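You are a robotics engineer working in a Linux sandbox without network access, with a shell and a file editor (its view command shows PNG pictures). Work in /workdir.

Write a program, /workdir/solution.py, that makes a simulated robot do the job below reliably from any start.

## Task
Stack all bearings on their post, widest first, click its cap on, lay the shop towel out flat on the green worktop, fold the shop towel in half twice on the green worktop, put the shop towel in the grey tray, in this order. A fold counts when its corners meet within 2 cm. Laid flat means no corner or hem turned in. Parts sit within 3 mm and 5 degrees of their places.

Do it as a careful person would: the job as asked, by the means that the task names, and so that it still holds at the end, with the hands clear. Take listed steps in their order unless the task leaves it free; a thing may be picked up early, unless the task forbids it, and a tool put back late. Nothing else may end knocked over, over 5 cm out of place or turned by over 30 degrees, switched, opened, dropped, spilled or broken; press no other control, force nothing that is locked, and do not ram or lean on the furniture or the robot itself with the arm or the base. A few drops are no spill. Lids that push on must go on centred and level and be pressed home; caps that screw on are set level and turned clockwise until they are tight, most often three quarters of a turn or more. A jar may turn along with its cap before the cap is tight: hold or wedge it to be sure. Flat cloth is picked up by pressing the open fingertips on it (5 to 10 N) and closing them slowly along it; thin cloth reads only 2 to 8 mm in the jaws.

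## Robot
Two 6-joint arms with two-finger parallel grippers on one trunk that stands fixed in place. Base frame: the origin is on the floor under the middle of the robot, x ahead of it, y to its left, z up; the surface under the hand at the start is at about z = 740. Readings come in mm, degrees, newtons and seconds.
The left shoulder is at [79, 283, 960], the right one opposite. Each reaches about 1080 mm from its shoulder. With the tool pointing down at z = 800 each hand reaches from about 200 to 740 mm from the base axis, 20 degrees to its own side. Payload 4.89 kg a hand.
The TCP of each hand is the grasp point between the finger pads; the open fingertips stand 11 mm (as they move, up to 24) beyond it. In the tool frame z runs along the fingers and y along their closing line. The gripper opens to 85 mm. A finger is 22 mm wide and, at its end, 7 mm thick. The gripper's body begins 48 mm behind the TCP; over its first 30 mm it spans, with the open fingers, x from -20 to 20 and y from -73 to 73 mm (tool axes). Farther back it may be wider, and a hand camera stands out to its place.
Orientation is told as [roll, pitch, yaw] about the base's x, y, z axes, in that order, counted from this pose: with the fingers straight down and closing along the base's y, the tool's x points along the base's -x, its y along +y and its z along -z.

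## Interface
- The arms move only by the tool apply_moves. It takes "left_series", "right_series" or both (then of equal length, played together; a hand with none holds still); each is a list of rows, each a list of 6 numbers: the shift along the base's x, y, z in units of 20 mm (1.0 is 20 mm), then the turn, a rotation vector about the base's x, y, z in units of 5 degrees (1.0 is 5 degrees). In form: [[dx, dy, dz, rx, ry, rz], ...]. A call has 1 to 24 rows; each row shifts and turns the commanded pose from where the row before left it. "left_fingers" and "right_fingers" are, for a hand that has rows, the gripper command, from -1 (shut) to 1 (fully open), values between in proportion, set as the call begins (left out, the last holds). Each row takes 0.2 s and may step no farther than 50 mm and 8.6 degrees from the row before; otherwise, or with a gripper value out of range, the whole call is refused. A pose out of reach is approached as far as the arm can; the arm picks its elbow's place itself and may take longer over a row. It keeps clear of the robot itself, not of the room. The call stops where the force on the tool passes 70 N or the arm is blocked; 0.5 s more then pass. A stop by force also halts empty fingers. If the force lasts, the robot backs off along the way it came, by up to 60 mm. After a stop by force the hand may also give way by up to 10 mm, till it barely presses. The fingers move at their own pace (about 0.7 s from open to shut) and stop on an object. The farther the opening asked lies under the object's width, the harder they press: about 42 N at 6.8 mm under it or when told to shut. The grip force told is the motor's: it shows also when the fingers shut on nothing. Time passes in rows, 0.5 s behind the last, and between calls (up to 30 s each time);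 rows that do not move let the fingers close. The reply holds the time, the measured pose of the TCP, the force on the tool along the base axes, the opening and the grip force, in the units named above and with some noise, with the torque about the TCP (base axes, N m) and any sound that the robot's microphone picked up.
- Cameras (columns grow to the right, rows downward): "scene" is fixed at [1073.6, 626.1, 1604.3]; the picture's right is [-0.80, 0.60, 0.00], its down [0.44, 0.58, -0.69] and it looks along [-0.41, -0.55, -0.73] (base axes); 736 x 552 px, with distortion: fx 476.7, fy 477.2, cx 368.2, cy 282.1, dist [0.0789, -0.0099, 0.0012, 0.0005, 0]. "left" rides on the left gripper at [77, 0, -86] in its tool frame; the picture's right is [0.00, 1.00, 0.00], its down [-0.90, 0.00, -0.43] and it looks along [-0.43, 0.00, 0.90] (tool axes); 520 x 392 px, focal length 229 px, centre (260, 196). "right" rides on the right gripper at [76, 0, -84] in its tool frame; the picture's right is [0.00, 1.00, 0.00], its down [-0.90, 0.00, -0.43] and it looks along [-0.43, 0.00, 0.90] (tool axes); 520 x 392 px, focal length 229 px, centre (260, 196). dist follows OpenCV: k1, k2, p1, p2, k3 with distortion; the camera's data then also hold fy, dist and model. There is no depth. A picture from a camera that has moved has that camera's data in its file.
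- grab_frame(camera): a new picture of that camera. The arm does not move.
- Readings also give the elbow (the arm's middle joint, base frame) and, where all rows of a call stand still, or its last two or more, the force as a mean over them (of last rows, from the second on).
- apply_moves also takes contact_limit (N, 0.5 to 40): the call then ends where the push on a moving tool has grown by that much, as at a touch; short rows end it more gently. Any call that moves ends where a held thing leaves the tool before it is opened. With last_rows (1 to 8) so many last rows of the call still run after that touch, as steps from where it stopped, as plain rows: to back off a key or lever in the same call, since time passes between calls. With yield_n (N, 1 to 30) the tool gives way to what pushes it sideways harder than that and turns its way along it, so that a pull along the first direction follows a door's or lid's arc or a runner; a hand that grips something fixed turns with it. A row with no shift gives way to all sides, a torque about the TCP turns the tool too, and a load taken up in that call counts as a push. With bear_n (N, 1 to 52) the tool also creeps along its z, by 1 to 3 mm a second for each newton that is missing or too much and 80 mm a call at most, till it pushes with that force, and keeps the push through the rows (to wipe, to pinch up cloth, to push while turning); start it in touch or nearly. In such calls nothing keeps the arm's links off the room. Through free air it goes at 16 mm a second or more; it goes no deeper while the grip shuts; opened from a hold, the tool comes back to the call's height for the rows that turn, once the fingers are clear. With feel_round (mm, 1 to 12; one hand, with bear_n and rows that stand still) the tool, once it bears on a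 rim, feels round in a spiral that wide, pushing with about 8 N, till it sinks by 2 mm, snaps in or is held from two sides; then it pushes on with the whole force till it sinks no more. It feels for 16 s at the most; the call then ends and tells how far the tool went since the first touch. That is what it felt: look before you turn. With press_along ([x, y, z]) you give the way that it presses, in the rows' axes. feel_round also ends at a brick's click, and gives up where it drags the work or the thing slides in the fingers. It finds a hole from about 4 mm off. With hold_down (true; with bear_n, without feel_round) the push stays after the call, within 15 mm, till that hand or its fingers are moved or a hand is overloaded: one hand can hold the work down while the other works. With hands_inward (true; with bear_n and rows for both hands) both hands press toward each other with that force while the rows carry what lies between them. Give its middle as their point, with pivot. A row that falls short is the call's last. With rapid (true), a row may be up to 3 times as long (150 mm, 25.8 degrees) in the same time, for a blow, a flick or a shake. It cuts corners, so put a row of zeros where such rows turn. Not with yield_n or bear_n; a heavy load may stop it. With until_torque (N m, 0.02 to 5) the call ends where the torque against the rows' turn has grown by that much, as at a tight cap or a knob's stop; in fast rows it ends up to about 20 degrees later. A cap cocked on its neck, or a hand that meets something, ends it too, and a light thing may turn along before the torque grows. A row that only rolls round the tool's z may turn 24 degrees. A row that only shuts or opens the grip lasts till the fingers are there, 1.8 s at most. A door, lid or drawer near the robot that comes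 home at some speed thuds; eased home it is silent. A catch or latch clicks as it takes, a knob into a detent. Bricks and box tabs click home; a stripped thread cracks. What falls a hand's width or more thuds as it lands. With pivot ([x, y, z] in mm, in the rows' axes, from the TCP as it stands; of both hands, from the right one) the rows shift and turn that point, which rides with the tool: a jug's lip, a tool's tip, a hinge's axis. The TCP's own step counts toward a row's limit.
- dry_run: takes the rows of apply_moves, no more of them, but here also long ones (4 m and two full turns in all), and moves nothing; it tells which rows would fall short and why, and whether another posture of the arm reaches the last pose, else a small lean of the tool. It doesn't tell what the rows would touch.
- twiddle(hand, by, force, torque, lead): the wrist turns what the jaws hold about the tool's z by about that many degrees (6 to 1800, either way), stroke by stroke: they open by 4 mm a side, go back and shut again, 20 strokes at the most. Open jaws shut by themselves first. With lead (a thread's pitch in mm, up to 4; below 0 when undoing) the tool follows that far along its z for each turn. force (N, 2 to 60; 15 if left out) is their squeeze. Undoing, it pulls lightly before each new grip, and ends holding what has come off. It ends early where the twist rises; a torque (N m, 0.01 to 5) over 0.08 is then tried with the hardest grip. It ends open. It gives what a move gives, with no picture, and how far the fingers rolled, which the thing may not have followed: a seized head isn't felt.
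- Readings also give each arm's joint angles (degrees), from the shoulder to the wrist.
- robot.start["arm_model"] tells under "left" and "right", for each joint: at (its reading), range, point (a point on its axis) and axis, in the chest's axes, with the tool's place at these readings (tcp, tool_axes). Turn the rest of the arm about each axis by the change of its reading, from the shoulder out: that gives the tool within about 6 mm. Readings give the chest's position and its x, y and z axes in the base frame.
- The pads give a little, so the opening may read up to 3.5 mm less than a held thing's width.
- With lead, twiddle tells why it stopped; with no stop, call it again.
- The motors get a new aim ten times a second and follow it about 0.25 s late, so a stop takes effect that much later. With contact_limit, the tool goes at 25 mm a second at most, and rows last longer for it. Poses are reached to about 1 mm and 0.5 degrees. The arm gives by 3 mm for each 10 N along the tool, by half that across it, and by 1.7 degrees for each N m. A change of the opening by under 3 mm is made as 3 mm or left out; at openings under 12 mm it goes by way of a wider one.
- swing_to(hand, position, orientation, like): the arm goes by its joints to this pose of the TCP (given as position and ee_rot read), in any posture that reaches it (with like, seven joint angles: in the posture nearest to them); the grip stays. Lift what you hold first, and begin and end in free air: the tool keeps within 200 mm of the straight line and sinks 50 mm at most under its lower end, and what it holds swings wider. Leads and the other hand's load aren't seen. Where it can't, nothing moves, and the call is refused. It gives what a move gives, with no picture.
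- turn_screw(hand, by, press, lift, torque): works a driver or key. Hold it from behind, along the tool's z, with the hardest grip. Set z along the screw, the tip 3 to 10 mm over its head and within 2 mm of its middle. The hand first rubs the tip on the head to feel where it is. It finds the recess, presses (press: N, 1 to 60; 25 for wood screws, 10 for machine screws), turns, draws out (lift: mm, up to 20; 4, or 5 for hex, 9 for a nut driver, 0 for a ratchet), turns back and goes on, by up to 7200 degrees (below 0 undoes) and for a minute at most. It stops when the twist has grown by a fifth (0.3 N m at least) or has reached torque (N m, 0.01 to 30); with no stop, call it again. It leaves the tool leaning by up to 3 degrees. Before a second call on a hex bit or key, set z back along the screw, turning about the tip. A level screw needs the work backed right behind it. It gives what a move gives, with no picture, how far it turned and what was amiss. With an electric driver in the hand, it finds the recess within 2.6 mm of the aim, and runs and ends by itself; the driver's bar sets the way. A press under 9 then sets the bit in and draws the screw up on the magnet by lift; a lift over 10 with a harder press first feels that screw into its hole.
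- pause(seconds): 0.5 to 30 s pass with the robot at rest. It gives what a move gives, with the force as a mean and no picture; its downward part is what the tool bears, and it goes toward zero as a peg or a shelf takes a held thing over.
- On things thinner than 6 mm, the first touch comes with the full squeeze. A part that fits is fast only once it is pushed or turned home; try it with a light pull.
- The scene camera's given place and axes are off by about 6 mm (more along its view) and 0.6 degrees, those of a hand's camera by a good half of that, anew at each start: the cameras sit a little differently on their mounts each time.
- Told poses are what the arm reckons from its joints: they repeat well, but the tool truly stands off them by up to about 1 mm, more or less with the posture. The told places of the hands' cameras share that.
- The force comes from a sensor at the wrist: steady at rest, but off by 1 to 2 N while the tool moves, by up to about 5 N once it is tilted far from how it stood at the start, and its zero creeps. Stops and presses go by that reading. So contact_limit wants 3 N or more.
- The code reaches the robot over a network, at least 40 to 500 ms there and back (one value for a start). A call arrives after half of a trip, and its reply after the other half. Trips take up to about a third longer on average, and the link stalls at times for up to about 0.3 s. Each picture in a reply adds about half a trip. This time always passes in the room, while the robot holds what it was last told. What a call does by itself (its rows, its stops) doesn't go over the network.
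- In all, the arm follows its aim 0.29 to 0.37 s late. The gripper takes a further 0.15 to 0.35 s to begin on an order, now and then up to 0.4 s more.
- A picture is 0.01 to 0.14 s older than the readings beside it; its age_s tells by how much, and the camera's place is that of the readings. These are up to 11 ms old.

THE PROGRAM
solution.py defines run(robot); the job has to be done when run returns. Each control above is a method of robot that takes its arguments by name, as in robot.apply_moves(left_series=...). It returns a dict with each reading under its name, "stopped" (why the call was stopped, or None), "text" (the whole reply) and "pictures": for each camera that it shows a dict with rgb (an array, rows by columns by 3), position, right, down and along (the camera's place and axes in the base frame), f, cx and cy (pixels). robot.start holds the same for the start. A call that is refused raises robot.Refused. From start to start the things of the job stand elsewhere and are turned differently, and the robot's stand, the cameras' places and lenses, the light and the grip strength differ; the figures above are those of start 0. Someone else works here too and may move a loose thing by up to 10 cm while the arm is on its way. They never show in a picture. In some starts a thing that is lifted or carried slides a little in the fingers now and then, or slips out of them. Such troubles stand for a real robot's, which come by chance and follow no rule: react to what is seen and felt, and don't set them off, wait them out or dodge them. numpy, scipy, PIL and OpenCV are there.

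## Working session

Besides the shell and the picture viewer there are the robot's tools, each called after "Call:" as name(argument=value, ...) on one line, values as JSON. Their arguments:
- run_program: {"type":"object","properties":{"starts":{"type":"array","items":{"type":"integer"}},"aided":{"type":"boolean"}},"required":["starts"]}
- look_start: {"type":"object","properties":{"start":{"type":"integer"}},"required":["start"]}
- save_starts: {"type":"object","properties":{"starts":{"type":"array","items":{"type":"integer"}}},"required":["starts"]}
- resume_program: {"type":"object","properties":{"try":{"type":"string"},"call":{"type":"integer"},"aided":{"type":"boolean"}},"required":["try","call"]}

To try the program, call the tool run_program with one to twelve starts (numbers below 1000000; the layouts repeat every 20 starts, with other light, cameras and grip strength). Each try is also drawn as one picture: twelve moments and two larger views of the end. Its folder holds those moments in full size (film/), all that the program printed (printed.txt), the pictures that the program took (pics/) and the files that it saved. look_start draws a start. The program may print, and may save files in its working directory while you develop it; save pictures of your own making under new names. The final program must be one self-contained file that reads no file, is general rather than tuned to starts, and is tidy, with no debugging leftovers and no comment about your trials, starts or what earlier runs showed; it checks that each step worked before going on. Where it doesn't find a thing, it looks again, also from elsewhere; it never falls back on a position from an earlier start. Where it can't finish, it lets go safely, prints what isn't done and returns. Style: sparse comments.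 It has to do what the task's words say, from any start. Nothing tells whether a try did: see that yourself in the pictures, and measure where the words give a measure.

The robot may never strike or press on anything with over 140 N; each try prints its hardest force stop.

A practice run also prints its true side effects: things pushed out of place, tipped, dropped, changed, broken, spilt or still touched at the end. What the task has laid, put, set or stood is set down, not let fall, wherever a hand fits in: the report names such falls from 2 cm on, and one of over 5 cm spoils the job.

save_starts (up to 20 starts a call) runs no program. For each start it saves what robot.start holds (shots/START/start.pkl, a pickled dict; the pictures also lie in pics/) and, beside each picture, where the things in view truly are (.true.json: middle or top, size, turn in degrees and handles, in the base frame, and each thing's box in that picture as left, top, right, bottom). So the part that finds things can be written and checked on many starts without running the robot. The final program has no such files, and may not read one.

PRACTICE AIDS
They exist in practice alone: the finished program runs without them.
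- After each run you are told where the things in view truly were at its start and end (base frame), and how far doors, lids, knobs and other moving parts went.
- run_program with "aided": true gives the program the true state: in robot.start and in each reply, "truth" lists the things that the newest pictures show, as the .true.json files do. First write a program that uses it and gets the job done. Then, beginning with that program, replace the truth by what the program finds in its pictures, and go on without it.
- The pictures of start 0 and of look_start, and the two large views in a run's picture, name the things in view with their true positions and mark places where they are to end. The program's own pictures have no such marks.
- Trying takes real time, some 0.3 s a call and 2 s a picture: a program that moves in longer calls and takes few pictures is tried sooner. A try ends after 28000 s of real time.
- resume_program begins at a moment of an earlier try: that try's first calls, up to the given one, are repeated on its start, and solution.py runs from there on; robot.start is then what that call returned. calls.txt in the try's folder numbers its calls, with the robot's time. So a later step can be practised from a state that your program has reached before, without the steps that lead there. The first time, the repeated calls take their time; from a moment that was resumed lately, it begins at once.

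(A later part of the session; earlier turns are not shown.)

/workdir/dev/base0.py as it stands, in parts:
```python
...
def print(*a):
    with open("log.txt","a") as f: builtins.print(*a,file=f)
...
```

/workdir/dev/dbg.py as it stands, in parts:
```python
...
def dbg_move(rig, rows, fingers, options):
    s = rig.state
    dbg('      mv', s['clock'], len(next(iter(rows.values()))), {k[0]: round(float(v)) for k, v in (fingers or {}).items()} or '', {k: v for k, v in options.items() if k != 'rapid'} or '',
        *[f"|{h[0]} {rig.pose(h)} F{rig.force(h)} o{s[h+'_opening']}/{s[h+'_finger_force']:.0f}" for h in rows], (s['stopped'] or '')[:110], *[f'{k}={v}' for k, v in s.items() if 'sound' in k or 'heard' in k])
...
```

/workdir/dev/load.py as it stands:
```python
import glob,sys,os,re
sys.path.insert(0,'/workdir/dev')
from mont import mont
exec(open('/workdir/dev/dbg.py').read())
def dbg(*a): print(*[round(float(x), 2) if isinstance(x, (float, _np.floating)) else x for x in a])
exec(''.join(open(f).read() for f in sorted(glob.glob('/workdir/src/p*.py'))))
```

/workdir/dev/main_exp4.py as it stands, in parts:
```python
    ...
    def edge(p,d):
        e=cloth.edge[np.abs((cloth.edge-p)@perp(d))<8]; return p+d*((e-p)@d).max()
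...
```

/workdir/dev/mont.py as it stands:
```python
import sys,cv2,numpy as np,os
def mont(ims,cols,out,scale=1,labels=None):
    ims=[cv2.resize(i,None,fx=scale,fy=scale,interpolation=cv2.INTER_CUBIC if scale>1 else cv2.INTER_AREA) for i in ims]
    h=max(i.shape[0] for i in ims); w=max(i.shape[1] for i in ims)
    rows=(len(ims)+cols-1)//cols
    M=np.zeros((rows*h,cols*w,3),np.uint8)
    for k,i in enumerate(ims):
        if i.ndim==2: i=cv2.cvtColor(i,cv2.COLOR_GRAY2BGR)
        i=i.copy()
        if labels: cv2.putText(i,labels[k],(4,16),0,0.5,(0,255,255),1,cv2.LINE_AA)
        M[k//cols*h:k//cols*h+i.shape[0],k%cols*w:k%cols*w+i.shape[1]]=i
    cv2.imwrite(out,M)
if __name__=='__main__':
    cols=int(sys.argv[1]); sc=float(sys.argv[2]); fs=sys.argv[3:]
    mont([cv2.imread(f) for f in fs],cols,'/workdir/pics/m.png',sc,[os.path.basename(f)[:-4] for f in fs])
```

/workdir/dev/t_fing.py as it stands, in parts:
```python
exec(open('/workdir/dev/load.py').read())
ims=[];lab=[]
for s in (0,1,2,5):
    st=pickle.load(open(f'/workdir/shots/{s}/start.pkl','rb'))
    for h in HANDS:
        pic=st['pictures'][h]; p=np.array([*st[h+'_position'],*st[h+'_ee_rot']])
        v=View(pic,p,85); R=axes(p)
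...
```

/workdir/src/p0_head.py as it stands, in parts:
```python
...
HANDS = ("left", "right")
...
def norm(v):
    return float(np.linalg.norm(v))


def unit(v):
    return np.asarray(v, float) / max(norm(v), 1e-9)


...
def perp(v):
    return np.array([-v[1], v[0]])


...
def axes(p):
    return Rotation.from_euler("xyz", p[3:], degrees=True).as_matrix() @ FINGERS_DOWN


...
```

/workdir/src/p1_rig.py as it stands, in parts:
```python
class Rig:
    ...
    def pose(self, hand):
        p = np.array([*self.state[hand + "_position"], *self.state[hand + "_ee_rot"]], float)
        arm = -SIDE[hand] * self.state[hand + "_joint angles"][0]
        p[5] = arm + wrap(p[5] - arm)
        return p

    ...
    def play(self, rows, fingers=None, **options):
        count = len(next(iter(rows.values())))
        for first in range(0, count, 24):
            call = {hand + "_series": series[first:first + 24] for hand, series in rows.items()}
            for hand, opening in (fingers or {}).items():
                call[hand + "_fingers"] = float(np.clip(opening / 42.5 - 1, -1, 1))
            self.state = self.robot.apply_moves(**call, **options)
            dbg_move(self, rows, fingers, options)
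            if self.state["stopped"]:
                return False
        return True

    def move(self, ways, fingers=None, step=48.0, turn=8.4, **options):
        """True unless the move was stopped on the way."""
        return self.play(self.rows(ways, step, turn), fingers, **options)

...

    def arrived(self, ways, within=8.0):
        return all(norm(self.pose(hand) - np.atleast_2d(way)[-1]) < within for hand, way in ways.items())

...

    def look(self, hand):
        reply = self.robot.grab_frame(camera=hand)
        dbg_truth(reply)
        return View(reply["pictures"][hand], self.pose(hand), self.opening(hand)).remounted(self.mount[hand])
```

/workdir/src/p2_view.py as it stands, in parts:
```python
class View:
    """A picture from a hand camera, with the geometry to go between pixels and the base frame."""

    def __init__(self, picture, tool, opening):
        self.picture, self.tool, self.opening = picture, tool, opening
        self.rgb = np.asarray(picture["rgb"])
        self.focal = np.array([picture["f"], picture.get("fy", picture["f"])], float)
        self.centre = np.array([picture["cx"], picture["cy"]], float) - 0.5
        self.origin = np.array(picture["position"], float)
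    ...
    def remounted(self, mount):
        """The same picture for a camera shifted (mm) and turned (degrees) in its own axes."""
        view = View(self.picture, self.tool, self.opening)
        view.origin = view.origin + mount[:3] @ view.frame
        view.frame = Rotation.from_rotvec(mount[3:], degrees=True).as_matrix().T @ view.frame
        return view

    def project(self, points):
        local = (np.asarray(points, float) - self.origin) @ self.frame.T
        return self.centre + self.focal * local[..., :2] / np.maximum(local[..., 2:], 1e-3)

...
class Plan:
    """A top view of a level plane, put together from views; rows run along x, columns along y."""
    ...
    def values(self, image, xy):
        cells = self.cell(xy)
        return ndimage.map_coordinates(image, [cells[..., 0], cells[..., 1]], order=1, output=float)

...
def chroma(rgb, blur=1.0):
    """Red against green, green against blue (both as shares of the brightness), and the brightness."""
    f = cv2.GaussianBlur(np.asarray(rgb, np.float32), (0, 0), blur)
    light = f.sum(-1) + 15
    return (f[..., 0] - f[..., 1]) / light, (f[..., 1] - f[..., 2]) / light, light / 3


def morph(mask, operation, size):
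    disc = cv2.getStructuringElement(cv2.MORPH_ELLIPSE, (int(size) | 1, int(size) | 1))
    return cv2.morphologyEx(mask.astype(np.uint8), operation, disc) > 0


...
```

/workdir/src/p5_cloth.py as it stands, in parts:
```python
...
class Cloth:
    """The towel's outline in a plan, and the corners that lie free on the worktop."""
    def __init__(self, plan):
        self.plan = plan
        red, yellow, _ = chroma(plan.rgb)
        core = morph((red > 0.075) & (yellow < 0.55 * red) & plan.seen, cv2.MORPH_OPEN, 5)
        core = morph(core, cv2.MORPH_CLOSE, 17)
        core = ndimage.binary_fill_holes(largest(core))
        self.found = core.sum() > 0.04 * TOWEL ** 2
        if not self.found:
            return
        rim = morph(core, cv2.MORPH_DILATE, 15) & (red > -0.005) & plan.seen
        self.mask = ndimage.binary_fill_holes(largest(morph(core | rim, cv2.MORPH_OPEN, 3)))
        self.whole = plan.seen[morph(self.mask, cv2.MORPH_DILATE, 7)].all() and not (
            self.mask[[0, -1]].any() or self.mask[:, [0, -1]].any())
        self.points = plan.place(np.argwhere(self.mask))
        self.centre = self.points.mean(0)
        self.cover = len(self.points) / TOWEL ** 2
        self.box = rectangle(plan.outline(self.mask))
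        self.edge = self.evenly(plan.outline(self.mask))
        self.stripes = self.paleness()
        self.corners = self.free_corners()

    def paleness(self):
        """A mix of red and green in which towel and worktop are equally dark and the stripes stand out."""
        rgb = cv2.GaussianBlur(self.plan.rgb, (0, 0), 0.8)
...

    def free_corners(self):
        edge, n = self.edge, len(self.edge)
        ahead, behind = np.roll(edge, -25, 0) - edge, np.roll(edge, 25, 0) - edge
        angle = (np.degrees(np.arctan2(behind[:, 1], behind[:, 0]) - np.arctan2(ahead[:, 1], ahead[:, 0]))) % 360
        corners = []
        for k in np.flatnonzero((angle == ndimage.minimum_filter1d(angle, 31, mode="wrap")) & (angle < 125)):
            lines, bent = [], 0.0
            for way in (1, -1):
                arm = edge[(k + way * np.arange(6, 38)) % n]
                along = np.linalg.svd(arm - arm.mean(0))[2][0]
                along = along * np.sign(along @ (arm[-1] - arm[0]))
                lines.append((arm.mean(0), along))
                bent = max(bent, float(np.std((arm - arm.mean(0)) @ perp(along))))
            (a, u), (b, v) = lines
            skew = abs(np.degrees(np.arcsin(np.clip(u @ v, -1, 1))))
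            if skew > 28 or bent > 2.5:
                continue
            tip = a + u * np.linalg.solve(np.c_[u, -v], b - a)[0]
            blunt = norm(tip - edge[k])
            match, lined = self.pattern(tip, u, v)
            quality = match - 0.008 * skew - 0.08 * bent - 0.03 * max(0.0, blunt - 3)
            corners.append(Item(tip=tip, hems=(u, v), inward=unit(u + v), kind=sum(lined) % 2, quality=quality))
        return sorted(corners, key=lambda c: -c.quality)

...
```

View /workdir/pics/m.png

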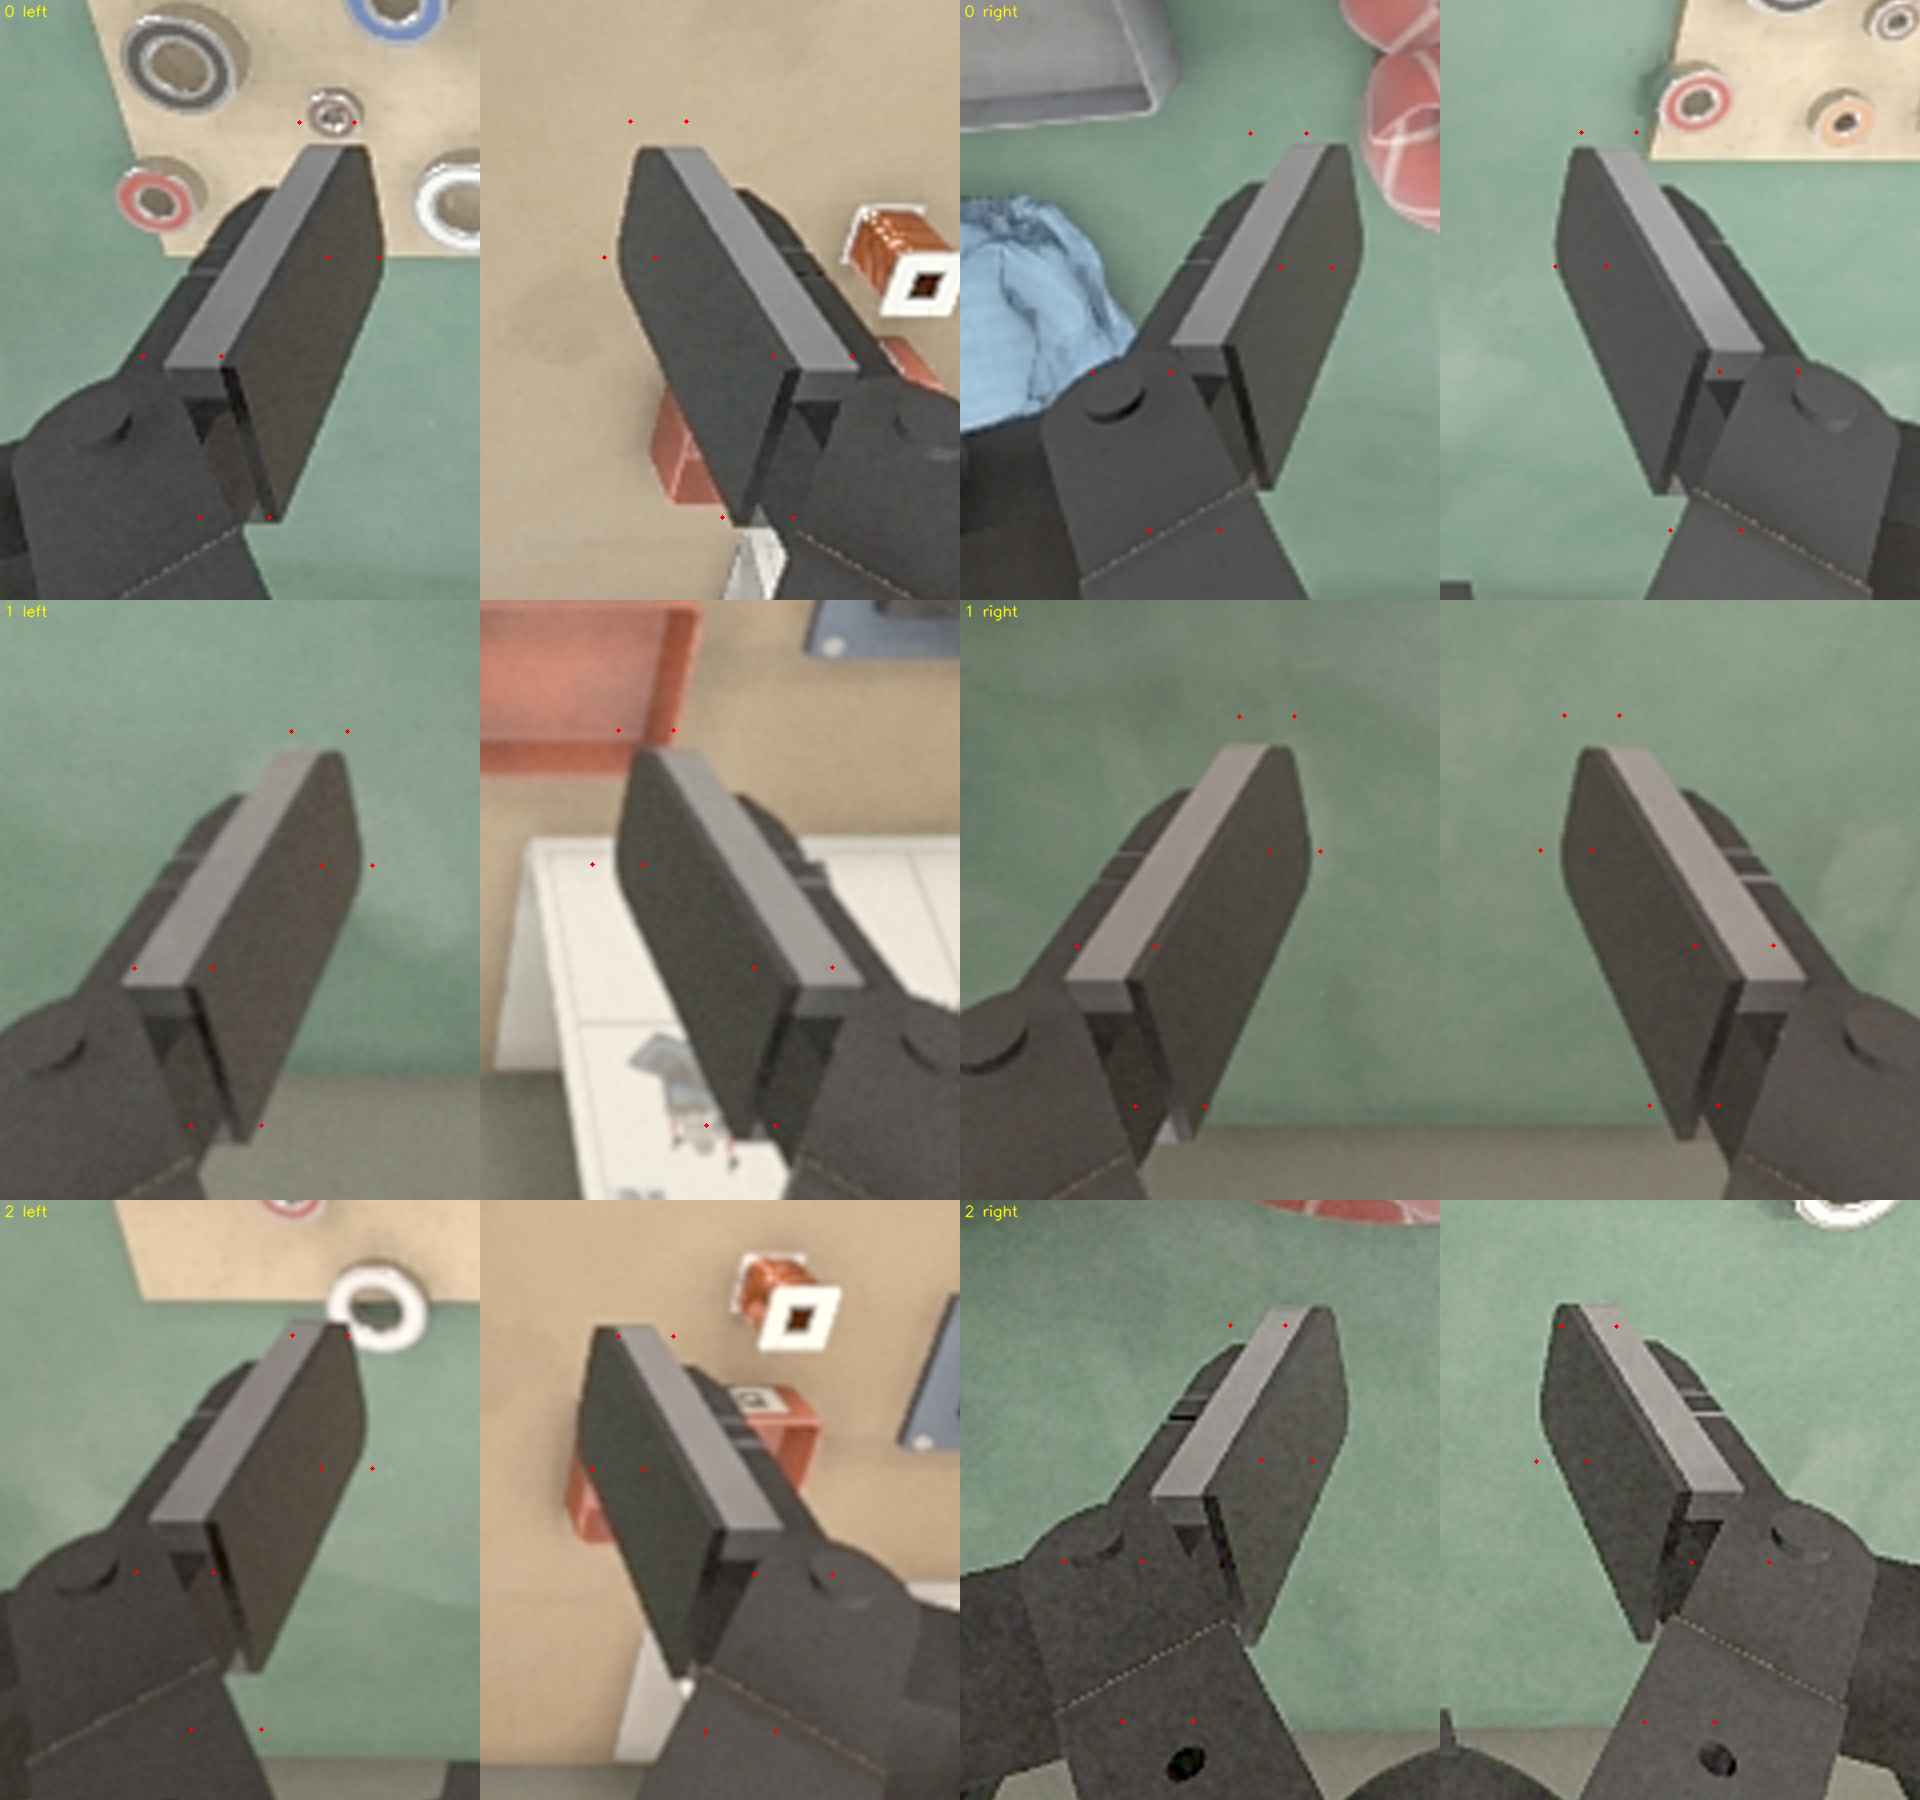

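```bash
cd /workdir && cat > dev/t_cal.py <<'EOF'
exec(open('/workdir/dev/load.py').read())
def edges(k):
    y1,y2,zt,ze,xf,xn,yp=k
    return [((xn,y1,-23),(xn,y1,8),(0,1,0),9),((xn,y2,-23),(xn,y2,-3),(0,-1,0),6),((xn,y1+1.2,zt),(xn,y2-1.2,zt),(0,0,1),4),
            ((-7,yp,ze),(7,yp,ze),(0,0,1),6),((xf,yp,-20),(xf,yp,6),(-1,0,0),9)]
def model(k):
    P=[];T=[];N=[];I=[]
    for s in (1,-1):
        for i,(a,b,n,c) in enumerate(edges(k)):
            for p in np.linspace(a,b,c):
                f=np.array([1,s,1.]); P.append(p*f); T.append(unit(np.subtract(b,a))*f); N.append(np.array(n)*f); I.append(i)
    return map(np.array,(P,T,N,I))
K0=np.array([43.6,49.5,-26,11,-11,11,42.5])
def measure(view,k):
    P,T,N,I=model(k); R=axes(view.tool); W=view.tool[:3]+P@R.T
    g=np.log(cv2.GaussianBlur(view.rgb.astype(np.float32).mean(-1),(0,0),0.7)+25)
    g=cv2.GaussianBlur(view.rgb.astype(np.float32).mean(-1),(0,0),0.7)
    px=view.project(W); t=view.project(W+T@R.T)-px; n=np.c_[-t[:,1],t[:,0]]; n/=np.linalg.norm(n,axis=1)[:,None]
    n*=np.sign(((view.project(W+N@R.T)-px)*n).sum(1))[:,None]
    at=lambda q: ndimage.map_coordinates(g,[q[...,1],q[...,0]],order=3,mode='nearest',prefilter=False)
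    slope=lambda q,n: at(q+0.5*n)-at(q-0.5*n)
    best=None
    sh=np.array(list(itertools.product(np.arange(-16,17),repeat=2)),float)
    q=px.copy()
    for half in (P[:,1]>0,P[:,1]<0):
        sc=np.clip(slope(px[half]+sh[:,None],n[half]),-8,8).sum(1); q[half]+=sh[sc.argmax()]
    m=np.zeros(6)
    for rng in (2.5,1.5,1.5):
        o=np.arange(-rng,rng+.01,0.05)
        pr=slope(q[:,None]+o[:,None]*n[:,None],n[:,None]); j=pr.argmax(1)
        ok=(j>0)&(j<len(o)-1)&(pr.max(1)>2.5); hit=q+o[j][:,None]*n
        f=lambda m: np.r_[((view.remounted(m).project(W)-hit)*n).sum(1)[ok]/0.4,m[:3]/2.2,m[3:]/0.22]
        m=least_squares(f,m,loss='soft_l1').x; q=view.remounted(m).project(W)
    return m,hit,n,ok,I,((q-hit)*n).sum(1)
views=[]
for s in range(20):
    st=pickle.load(open(f'/workdir/shots/{s}/start.pkl','rb'))
    for h in HANDS: views.append(View(st['pictures'][h],np.array([*st[h+'_position'],*st[h+'_ee_rot']]),85))
k=K0
for it in range(3):
    M=[measure(v,k) for v in views]
    def f(x):
        kk=np.r_[x[:6],42.5]; P=next(model(kk)); r=[(kk-K0)/1.0]
        for i,(v,(m,hit,n,ok,I,e)) in enumerate(zip(views,M)):
            mm=x[6+6*i:12+6*i]; W=v.tool[:3]+P@axes(v.tool).T
            r+=[((v.remounted(mm).project(W)-hit)*n).sum(1)[ok]/0.4,mm[:3]/2.2,mm[3:]/0.22]
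        return np.concatenate(r)
    x=least_squares(f,np.r_[k[:6],np.concatenate([m[0] for m in M])],loss='soft_l1',max_nfev=6).x
    k=np.r_[x[:6],42.5]; ms=x[6:].reshape(-1,6)
    np.set_printoptions(precision=2)
    print(k,ms.mean(0),ms.std(0),np.mean([m[3].mean() for m in M]),np.mean([np.median(np.abs(m[5][m[3]])) for m in M]))
for m in M[:40]: print(m[0],round(m[3].mean(),2),np.array([m[5][m[3]&(m[4]==i)].mean() for i in range(5)]))
pickle.dump([m[0] for m in M],open('/workdir/dev/mounts.pkl','wb'))
EOF
time python3 dev/t_cal.py
```

```text
[ 43.84  49.32 -26.01  11.13 -10.87  11.    42.5 ] [-0.22 -0.54  0.83 -0.28  0.   -0.08] [2.32 2.38 4.24 0.18 0.14 0.4 ] 0.9893382352941178 0.22288736862995379
[ 43.91  49.12 -26.37  10.85 -10.51  11.24  42.5 ] [-0.13 -0.13  0.25  0.06 -0.02 -0.03] [2.6  2.39 4.26 0.1  0.16 0.19] 0.9977941176470587 0.14713706538178278
[ 43.95  49.17 -26.45  10.72 -10.48  11.2   42.5 ] [-0.13 -0.08  0.11  0.07 -0.02 -0.03] [2.57 2.39 4.25 0.1  0.15 0.19] 0.9955882352941176 0.07836749525075591
[-1.08 -0.96 -0.58  0.14 -0.1  -0.13] 0.99 [ 0.04 -0.01 -0.02  0.04 -0.06]
[-2.17 -1.17 -8.76  0.02 -0.12 -0.34] 1.0 [ 0.05  0.03  0.01 -0.02 -0.02]
[-0.57  0.41  3.6   0.17 -0.07  0.05] 1.0 [ 0.22  0.02 -0.03  0.08  0.17]
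[-1.08 -1.27  3.73  0.03  0.08 -0.09] 0.99 [ 0.03  0.07  0.04 -0.07 -0.04]
[ 2.08  2.97 -4.42  0.09 -0.28 -0.27] 0.99 [ 0.16  0.01 -0.04  0.09  0.08]
[-2.68  3.26 -8.75 -0.02  0.03  0.32] 0.99 [-0.1   0.    0.04 -0.08 -0.11]
[ 3.25 -1.99 -2.25  0.32  0.01 -0.19] 0.99 [ 0.17  0.   -0.03  0.05  0.06]
[ 7.4  -0.09  3.08 -0.04 -0.03 -0.23] 0.99 [-0.13 -0.09  0.01 -0.02 -0.09]
[ 1.87 -1.87  5.3   0.02 -0.07 -0.01] 1.0 [ 0.03  0.02  0.02 -0.03 -0.03]
[ 0.91  0.68  2.08  0.14  0.03 -0.15] 1.0 [ 0.02  0.04  0.   -0.   -0.09]
[ 0.94  2.81 -1.24  0.01 -0.27 -0.29] 1.0 [ 0.08  0.    0.01 -0.02  0.02]
[-8.17  0.12  1.97 -0.08  0.15  0.22] 1.0 [-0.05  0.03  0.05 -0.1  -0.09]
[-1.4   4.89 -2.41  0.07 -0.24  0.1 ] 1.0 [ 0.15 -0.01 -0.05  0.09  0.1 ]
[-2.94  0.11 -3.78  0.2  -0.07  0.23] 1.0 [ 0.25  0.14 -0.02  0.04  0.07]
[-1.24  0.49  0.89  0.21  0.29  0.11] 0.99 [ 0.01 -0.02 -0.03  0.05 -0.1 ]
[-0.23 -2.3   2.76  0.16  0.01  0.08] 1.0 [ 0.07  0.   -0.01  0.04 -0.02]
[ 0.9   0.04 -2.28  0.18  0.31  0.03] 1.0 [ 0.38  0.05 -0.08  0.14  0.33]
[1.35 1.52 5.77 0.16 0.01 0.45] 1.0 [ 0.12  0.08  0.01 -0.02 -0.05]
[ 0.42  0.34 -0.03  0.11 -0.14  0.2 ] 1.0 [ 0.08 -0.04 -0.01  0.02  0.01]
[-4.16 -1.35 -1.4   0.07  0.3   0.02] 1.0 [-0.06 -0.02  0.04 -0.07 -0.11]
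[-1.51  4.34  1.5   0.02  0.25  0.28] 0.99 [ 0.01 -0.05  0.   -0.01 -0.02]
[ 0.63 -3.89  2.17  0.23  0.07 -0.16] 1.0 [ 0.16  0.07 -0.01  0.03  0.04]
[ 1.05 -0.22 -0.47 -0.05 -0.03  0.08] 1.0 [ 0.13  0.01  0.02 -0.03  0.14]
[0.1  0.46 0.3  0.06 0.07 0.01] 0.99 [ 0.02  0.02  0.01 -0.01 -0.06]
[  0.81  -0.43 -11.12  -0.04   0.16  -0.01] 1.0 [-0.05 -0.06  0.04 -0.07 -0.07]
[ 1.24  2.3   4.07  0.11 -0.18 -0.16] 1.0 [-0.08 -0.06  0.02 -0.03 -0.14]
[ 1.72 -4.14 -1.54  0.04  0.   -0.09] 1.0 [ 0.2   0.06 -0.02  0.03  0.11]
[ 1.14 -1.41  3.56  0.05  0.17  0.04] 1.0 [-0.11 -0.04  0.04 -0.07 -0.14]
[ 0.99 -0.15 -0.95 -0.17 -0.19  0.1 ] 1.0 [ 0.03 -0.04  0.03 -0.06  0.06]
[ 0.35 -1.04  2.12 -0.07 -0.02  0.06] 1.0 [-0.09 -0.01  0.05 -0.08 -0.12]
[-5.65  0.07  2.55  0.2  -0.15 -0.08] 0.99 [ 0.07 -0.01 -0.02  0.05  0.02]
[ 3.04 -4.67  5.96  0.03 -0.09 -0.33] 1.0 [ 0.12  0.01 -0.    0.02  0.05]
[ 1.84  3.96 -0.96  0.01 -0.07 -0.23] 1.0 [ 0.26  0.07 -0.02  0.01  0.21]
[-1.   -0.04  6.81 -0.06  0.06 -0.06] 1.0 [ 0.13  0.06  0.01 -0.    0.07]
[-3.85  2.23  1.96  0.14 -0.14 -0.37] 0.99 [ 0.1   0.02 -0.04  0.1   0.02]
[ 0.97 -2.72 -0.45  0.15 -0.22 -0.06] 1.0 [ 0.03 -0.01  0.02 -0.04 -0.03]
[-1.5   2.18 -6.81  0.06  0.09  0.1 ] 1.0 [ 0.05 -0.   -0.02  0.03 -0.03]
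[-0.11 -5.87 -3.57  0.1  -0.06  0.03] 1.0 [ 0.04  0.03  0.04 -0.06 -0.07]
[ 0.71  0.11  8.64 -0.02 -0.09 -0.13] 0.99 [ 0.07 -0.04  0.01 -0.01  0.1 ]
[ 0.46 -2.4   2.93  0.01 -0.11 -0.33] 1.0 [-0.08 -0.09  0.03 -0.05 -0.04]
real	0m15.561s
user	0m17.690s
sys	0m0.238s
```

```bash
cd /workdir
python3 - <<'EOF'
import re
p='/workdir/src/p2_view.py'
s=open(p).read()
s=s.replace('''    def project(self, points):''','''    def mount_error(self):
        """How the camera sits on its mount, from the edges of the fully open finger pads in the picture."""
        points, along, brighter = [], [], []
        for mirror in (np.array([1, 1, 1]), np.array([1, -1, 1])):
            for a, b, normal in PAD_EDGES:
                for point in np.linspace(a, b, 7):
                    points.append(self.tool[:3] + axes(self.tool) @ (point * mirror))
                    along.append(axes(self.tool) @ (unit(np.subtract(b, a)) * mirror))
                    brighter.append(axes(self.tool) @ (normal * mirror))
        points = np.array(points)
        pixels = self.project(points)
        normals = np.array([unit(perp(t)) for t in self.project(points + along) - pixels])
        normals *= np.sign(((self.project(points + brighter) - pixels) * normals).sum(1))[:, None]
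        grey = cv2.GaussianBlur(self.rgb.astype(np.float32).mean(-1), (0, 0), 0.7)
        shifts = np.array(list(itertools.product(range(-20, 21), repeat=2)))
        for finger in np.split(np.arange(len(points)), 2):
            fits = np.clip(slope(grey, pixels[finger] + shifts[:, None], normals[finger]), -8, 8).sum(1)
            pixels[finger] += shifts[fits.argmax()]
        mount = np.zeros(6)
        for reach in (2.5, 1.5, 1.5):
            steps = np.arange(-reach, reach + 0.01, 0.05)
            profile = slope(grey, pixels[:, None] + steps[:, None] * normals[:, None], normals[:, None])
            peak = profile.argmax(1)
            clear = (peak > 0) & (peak < len(steps) - 1) & (profile.max(1) > 2.5)
            seen = pixels + steps[peak][:, None] * normals

            def misfit(m):
                off = ((self.remounted(m).project(points) - seen) * normals).sum(1)
                return np.r_[off[clear] / 0.4, m / (2.5, 2.5, 4.5, 0.22, 0.22, 0.22)]

            mount = least_squares(misfit, mount, loss="soft_l1").x
            pixels = self.remounted(mount).project(points)
        return mount if clear.mean() > 0.75 else None

    def project(self, points):''')
s=s.replace('''class View:''','''# Edges of a finger pad in the tool frame: their ends, and the side that looks brighter.
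PAD_EDGES = (((11.2, 43.95, -23), (11.2, 43.95, 8), (0, 1, 0)),
             ((11.2, 49.17, -23), (11.2, 49.17, -3), (0, -1, 0)),
             ((11.2, 45.2, -26.45), (11.2, 48.0, -26.45), (0, 0, 1)),
             ((-7, 42.5, 10.72), (7, 42.5, 10.72), (0, 0, 1)),
             ((-10.48, 42.5, -20), (-10.48, 42.5, 6), (-1, 0, 0)))


def slope(image, pixels, normals):
    """How much an image rises over one pixel along the normals."""
    ends = [pixels + way * normals for way in (0.5, -0.5)]
    high, low = (ndimage.map_coordinates(image, [p[..., 1], p[..., 0]], order=3, mode="nearest", prefilter=False)
                 for p in ends)
    return high - low


class View:''')
open(p,'w').write(s)

p='/workdir/src/p1_rig.py'
s=open(p).read()
s=s.replace('''    def arrived(self''','''    def follow(self, ways):
        """Moves along paths to their ends, even if a hand loses its load on the way."""
        for _ in range(3):
            self.move(ways)
            if self.arrived(ways):
                return True
            gone = np.argmin(sum(np.linalg.norm(np.array(way) - self.pose(hand), axis=1) for hand, way in ways.items()))
            ways = {hand: way[min(gone + 1, len(way) - 1):] for hand, way in ways.items()}
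        return False

    def arrived(self''')
s=s.replace('''    def look(self, hand):''','''    def calibrate(self, hand):
        """Finds how the hand's camera sits; the fingers must be fully open."""
        self.mount[hand] = np.zeros(6)
        mount = self.look(hand).mount_error()
        if mount is not None:
            self.mount[hand] = mount
        return mount is not None

    def look(self, hand):''')
s=s.replace('''            dbg_move(self, rows, fingers, options)''','''            dbg_move(self, rows, fingers, options)''')
open(p,'w').write(s)

p='/workdir/src/p5_cloth.py'
s=open(p).read()
s=s.replace('''        red, yellow, _ = chroma(plan.rgb)''','''        red, yellow, light = chroma(plan.rgb)''')
s=s.replace('''        rim = morph(core, cv2.MORPH_DILATE, 15) & (red > -0.005) & plan.seen
''','''        rim = morph(core, cv2.MORPH_DILATE, 13) & (red > -0.005) & plan.seen
        rim &= (red > 0.03) | (light > np.median(light[core]))
''')
s=s.replace('''        self.corners = self.free_corners()
''','''        self.corners = self.free_corners()
        self.frame = [self.box_corner(*signs) for signs in ((-1, -1), (-1, 1), (1, 1), (1, -1))]
        self.sides = [norm(a.tip - b.tip) for a, b in zip(self.frame, self.frame[1:] + self.frame[:1])]
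''')
s=s.replace('''    def free_corners(self):''','''    def box_corner(self, *signs):
        """Where the two hems near a corner of the box would meet, and how far the cloth falls short of it."""
        inward = -np.array(signs)[:, None] * self.box.axes
        rough = self.box.centre - self.box.sides / 2 @ inward
        local = (self.edge - rough) @ inward.T
        lines = []
        for k in (0, 1):
            hem = self.edge[(local[:, k] > 38) & (local[:, k] < 140) & (local[:, 1 - k] < np.minimum(local[:, k], 50))]
            if len(hem) < 40:
                return Item(tip=rough, hems=inward, inward=unit(inward.sum(0)), blunt=np.inf)
            line = cv2.fitLine(hem.astype(np.float32), cv2.DIST_L1, 0, 0.01, 0.01).ravel().astype(float)
            lines.append((line[2:], line[:2] * np.sign(line[:2] @ inward[k])))
        (a, u), (b, v) = lines
        tip = a + u * np.linalg.lstsq(np.c_[u, -v], b - a, rcond=None)[0][0]
        blunt = 0.0 if self.plan.values(self.mask * 1.0, tip[None])[0] > 0.5 else np.linalg.norm(self.edge - tip, axis=1).min()
        return Item(tip=tip, hems=np.array([u, v]), inward=unit(u + v), blunt=float(blunt))

    def free_corners(self):''')
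open(p,'w').write(s)
EOF
cat > dev/t_frame.py <<'EOF'
exec(open('/workdir/dev/load.py').read())
for f in sys.argv[1:]:
    d,T=pickle.load(open(f,'rb'))
    views=[View(*v) for v in d['views']]
    m=views[0].mount_error(); views=[v.remounted(m) for v in views]
    x,y=d['spot']
    c=Cloth(Plan(views,(d['front']-20,y-330),(x+380,y+330),742))
    t=T['shop towel']; C=np.array(t['own_corners'])
    if t['lies_open']<0.85: continue
    o=[]
    for k in c.frame:
        j=np.linalg.norm(C[:,:2]-k.tip,axis=1).argmin(); e=(C[j,:2]-k.tip)@k.hems.T
        o.append(f'b{k.blunt:4.1f} ({e[0]:3.0f},{e[1]:3.0f},{C[j,2]-741:2.0f})')
    print(f[5:-4],t['lies_open'],round(c.cover,3),np.round(c.sides),' | '.join(o))
EOF
python3 dev/t_frame.py runs/00[789]*/survey_*.pkl
```

```text
007_start0/survey_03 0.99 0.97 [391. 392. 394. 390.] b 5.7 (  7, -0, 2) | b 1.0 (  3,  2,10) | b 7.0 ( -0,  7, 0) | b25.4 ( 22, 22,17)
007_start0/survey_04 0.97 0.973 [400. 394. 392. 391.] b14.6 ( 12, 15,11) | b 4.6 (  0,  7, 8) | b 6.5 (  2,  4, 0) | b 2.0 (  1,  1, 2)
007_start13/survey_03 0.98 0.964 [393. 398. 394. 394.] b24.2 ( 30, 31, 4) | b 0.0 ( -0, -0, 0) | b20.3 ( 20, 21,20) | b 2.2 (  3,  5, 9)
007_start13/survey_04 0.99 0.976 [399. 395. 393. 391.] b 3.3 (  4,  3, 9) | b23.2 ( 23, 30, 0) | b 5.2 (  1,  6, 0) | b11.2 ( 10, 17,19)
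007_start2/survey_02 0.98 0.984 [405. 394. 389. 394.] b 4.2 (  2,  0, 0) | b 0.0 (  0, 11,13) | b15.2 ( 19, 11,13) | b16.3 (  9, 21,14)
007_start2/survey_03 0.99 0.972 [398. 395. 399. 388.] b11.3 (  4, 11, 0) | b 1.2 ( -0,  0, 0) | b24.0 ( 22, 24,19) | b10.6 (  8,  8, 5)
007_start2/survey_04 0.97 0.98 [402. 385. 393. 390.] b 4.0 (  1,  5, 6) | b 4.8 (  1, 19,19) | b11.8 (  0, 12, 0) | b10.4 ( 12, 20,19)
007_start5/survey_03 0.89 0.869 [379. 392. 354. 360.] b19.1 ( 22, -3, 0) | b 1.0 ( -0, -4, 0) | b 3.7 ( -3,  3, 0) | b 0.0 ( -1, 28, 0)
007_start9/survey_01 0.95 0.943 [382. 397. 380. 377.] b 0.0 ( -0, 14,20) | b 1.9 ( -1, -3, 2) | b27.7 ( 35, 28, 0) | b15.4 ( 15, 34, 8)
007_start9/survey_02 0.98 0.963 [393. 393. 385. 391.] b 4.1 (  4,  2, 0) | b 2.4 (  2, -2, 0) | b 5.2 (  4,  4, 6) | b20.3 ( 25, 27, 0)
007_start9/survey_03 0.97 0.968 [397. 392. 386. 394.] b 3.1 (  2,  6, 7) | b20.2 ( 19, 19,19) | b 1.9 (  5, -2,10) | b11.0 ( 15, 15,13)
007_start9/survey_04 0.97 0.958 [395. 375. 394. 395.] b 4.4 (  3,  3, 0) | b16.6 ( 10, 13, 0) | b11.5 (-11, 26, 5) | b23.2 ( 10, 21, 2)
008_start9/survey_00 0.95 0.933 [364. 394. 403. 394.] b 3.9 (  4,  4, 0) | b 1.8 (  3, -4, 0) | b 4.3 (  1,  2, 3) | b31.0 ( 36, 42, 0)
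009_start0/survey_00 0.99 0.97 [392. 392. 394. 389.] b 5.6 (  6,  1, 2) | b 1.0 (  3,  1,10) | b 6.9 (  0,  7, 0) | b26.4 ( 22, 23,17)
```

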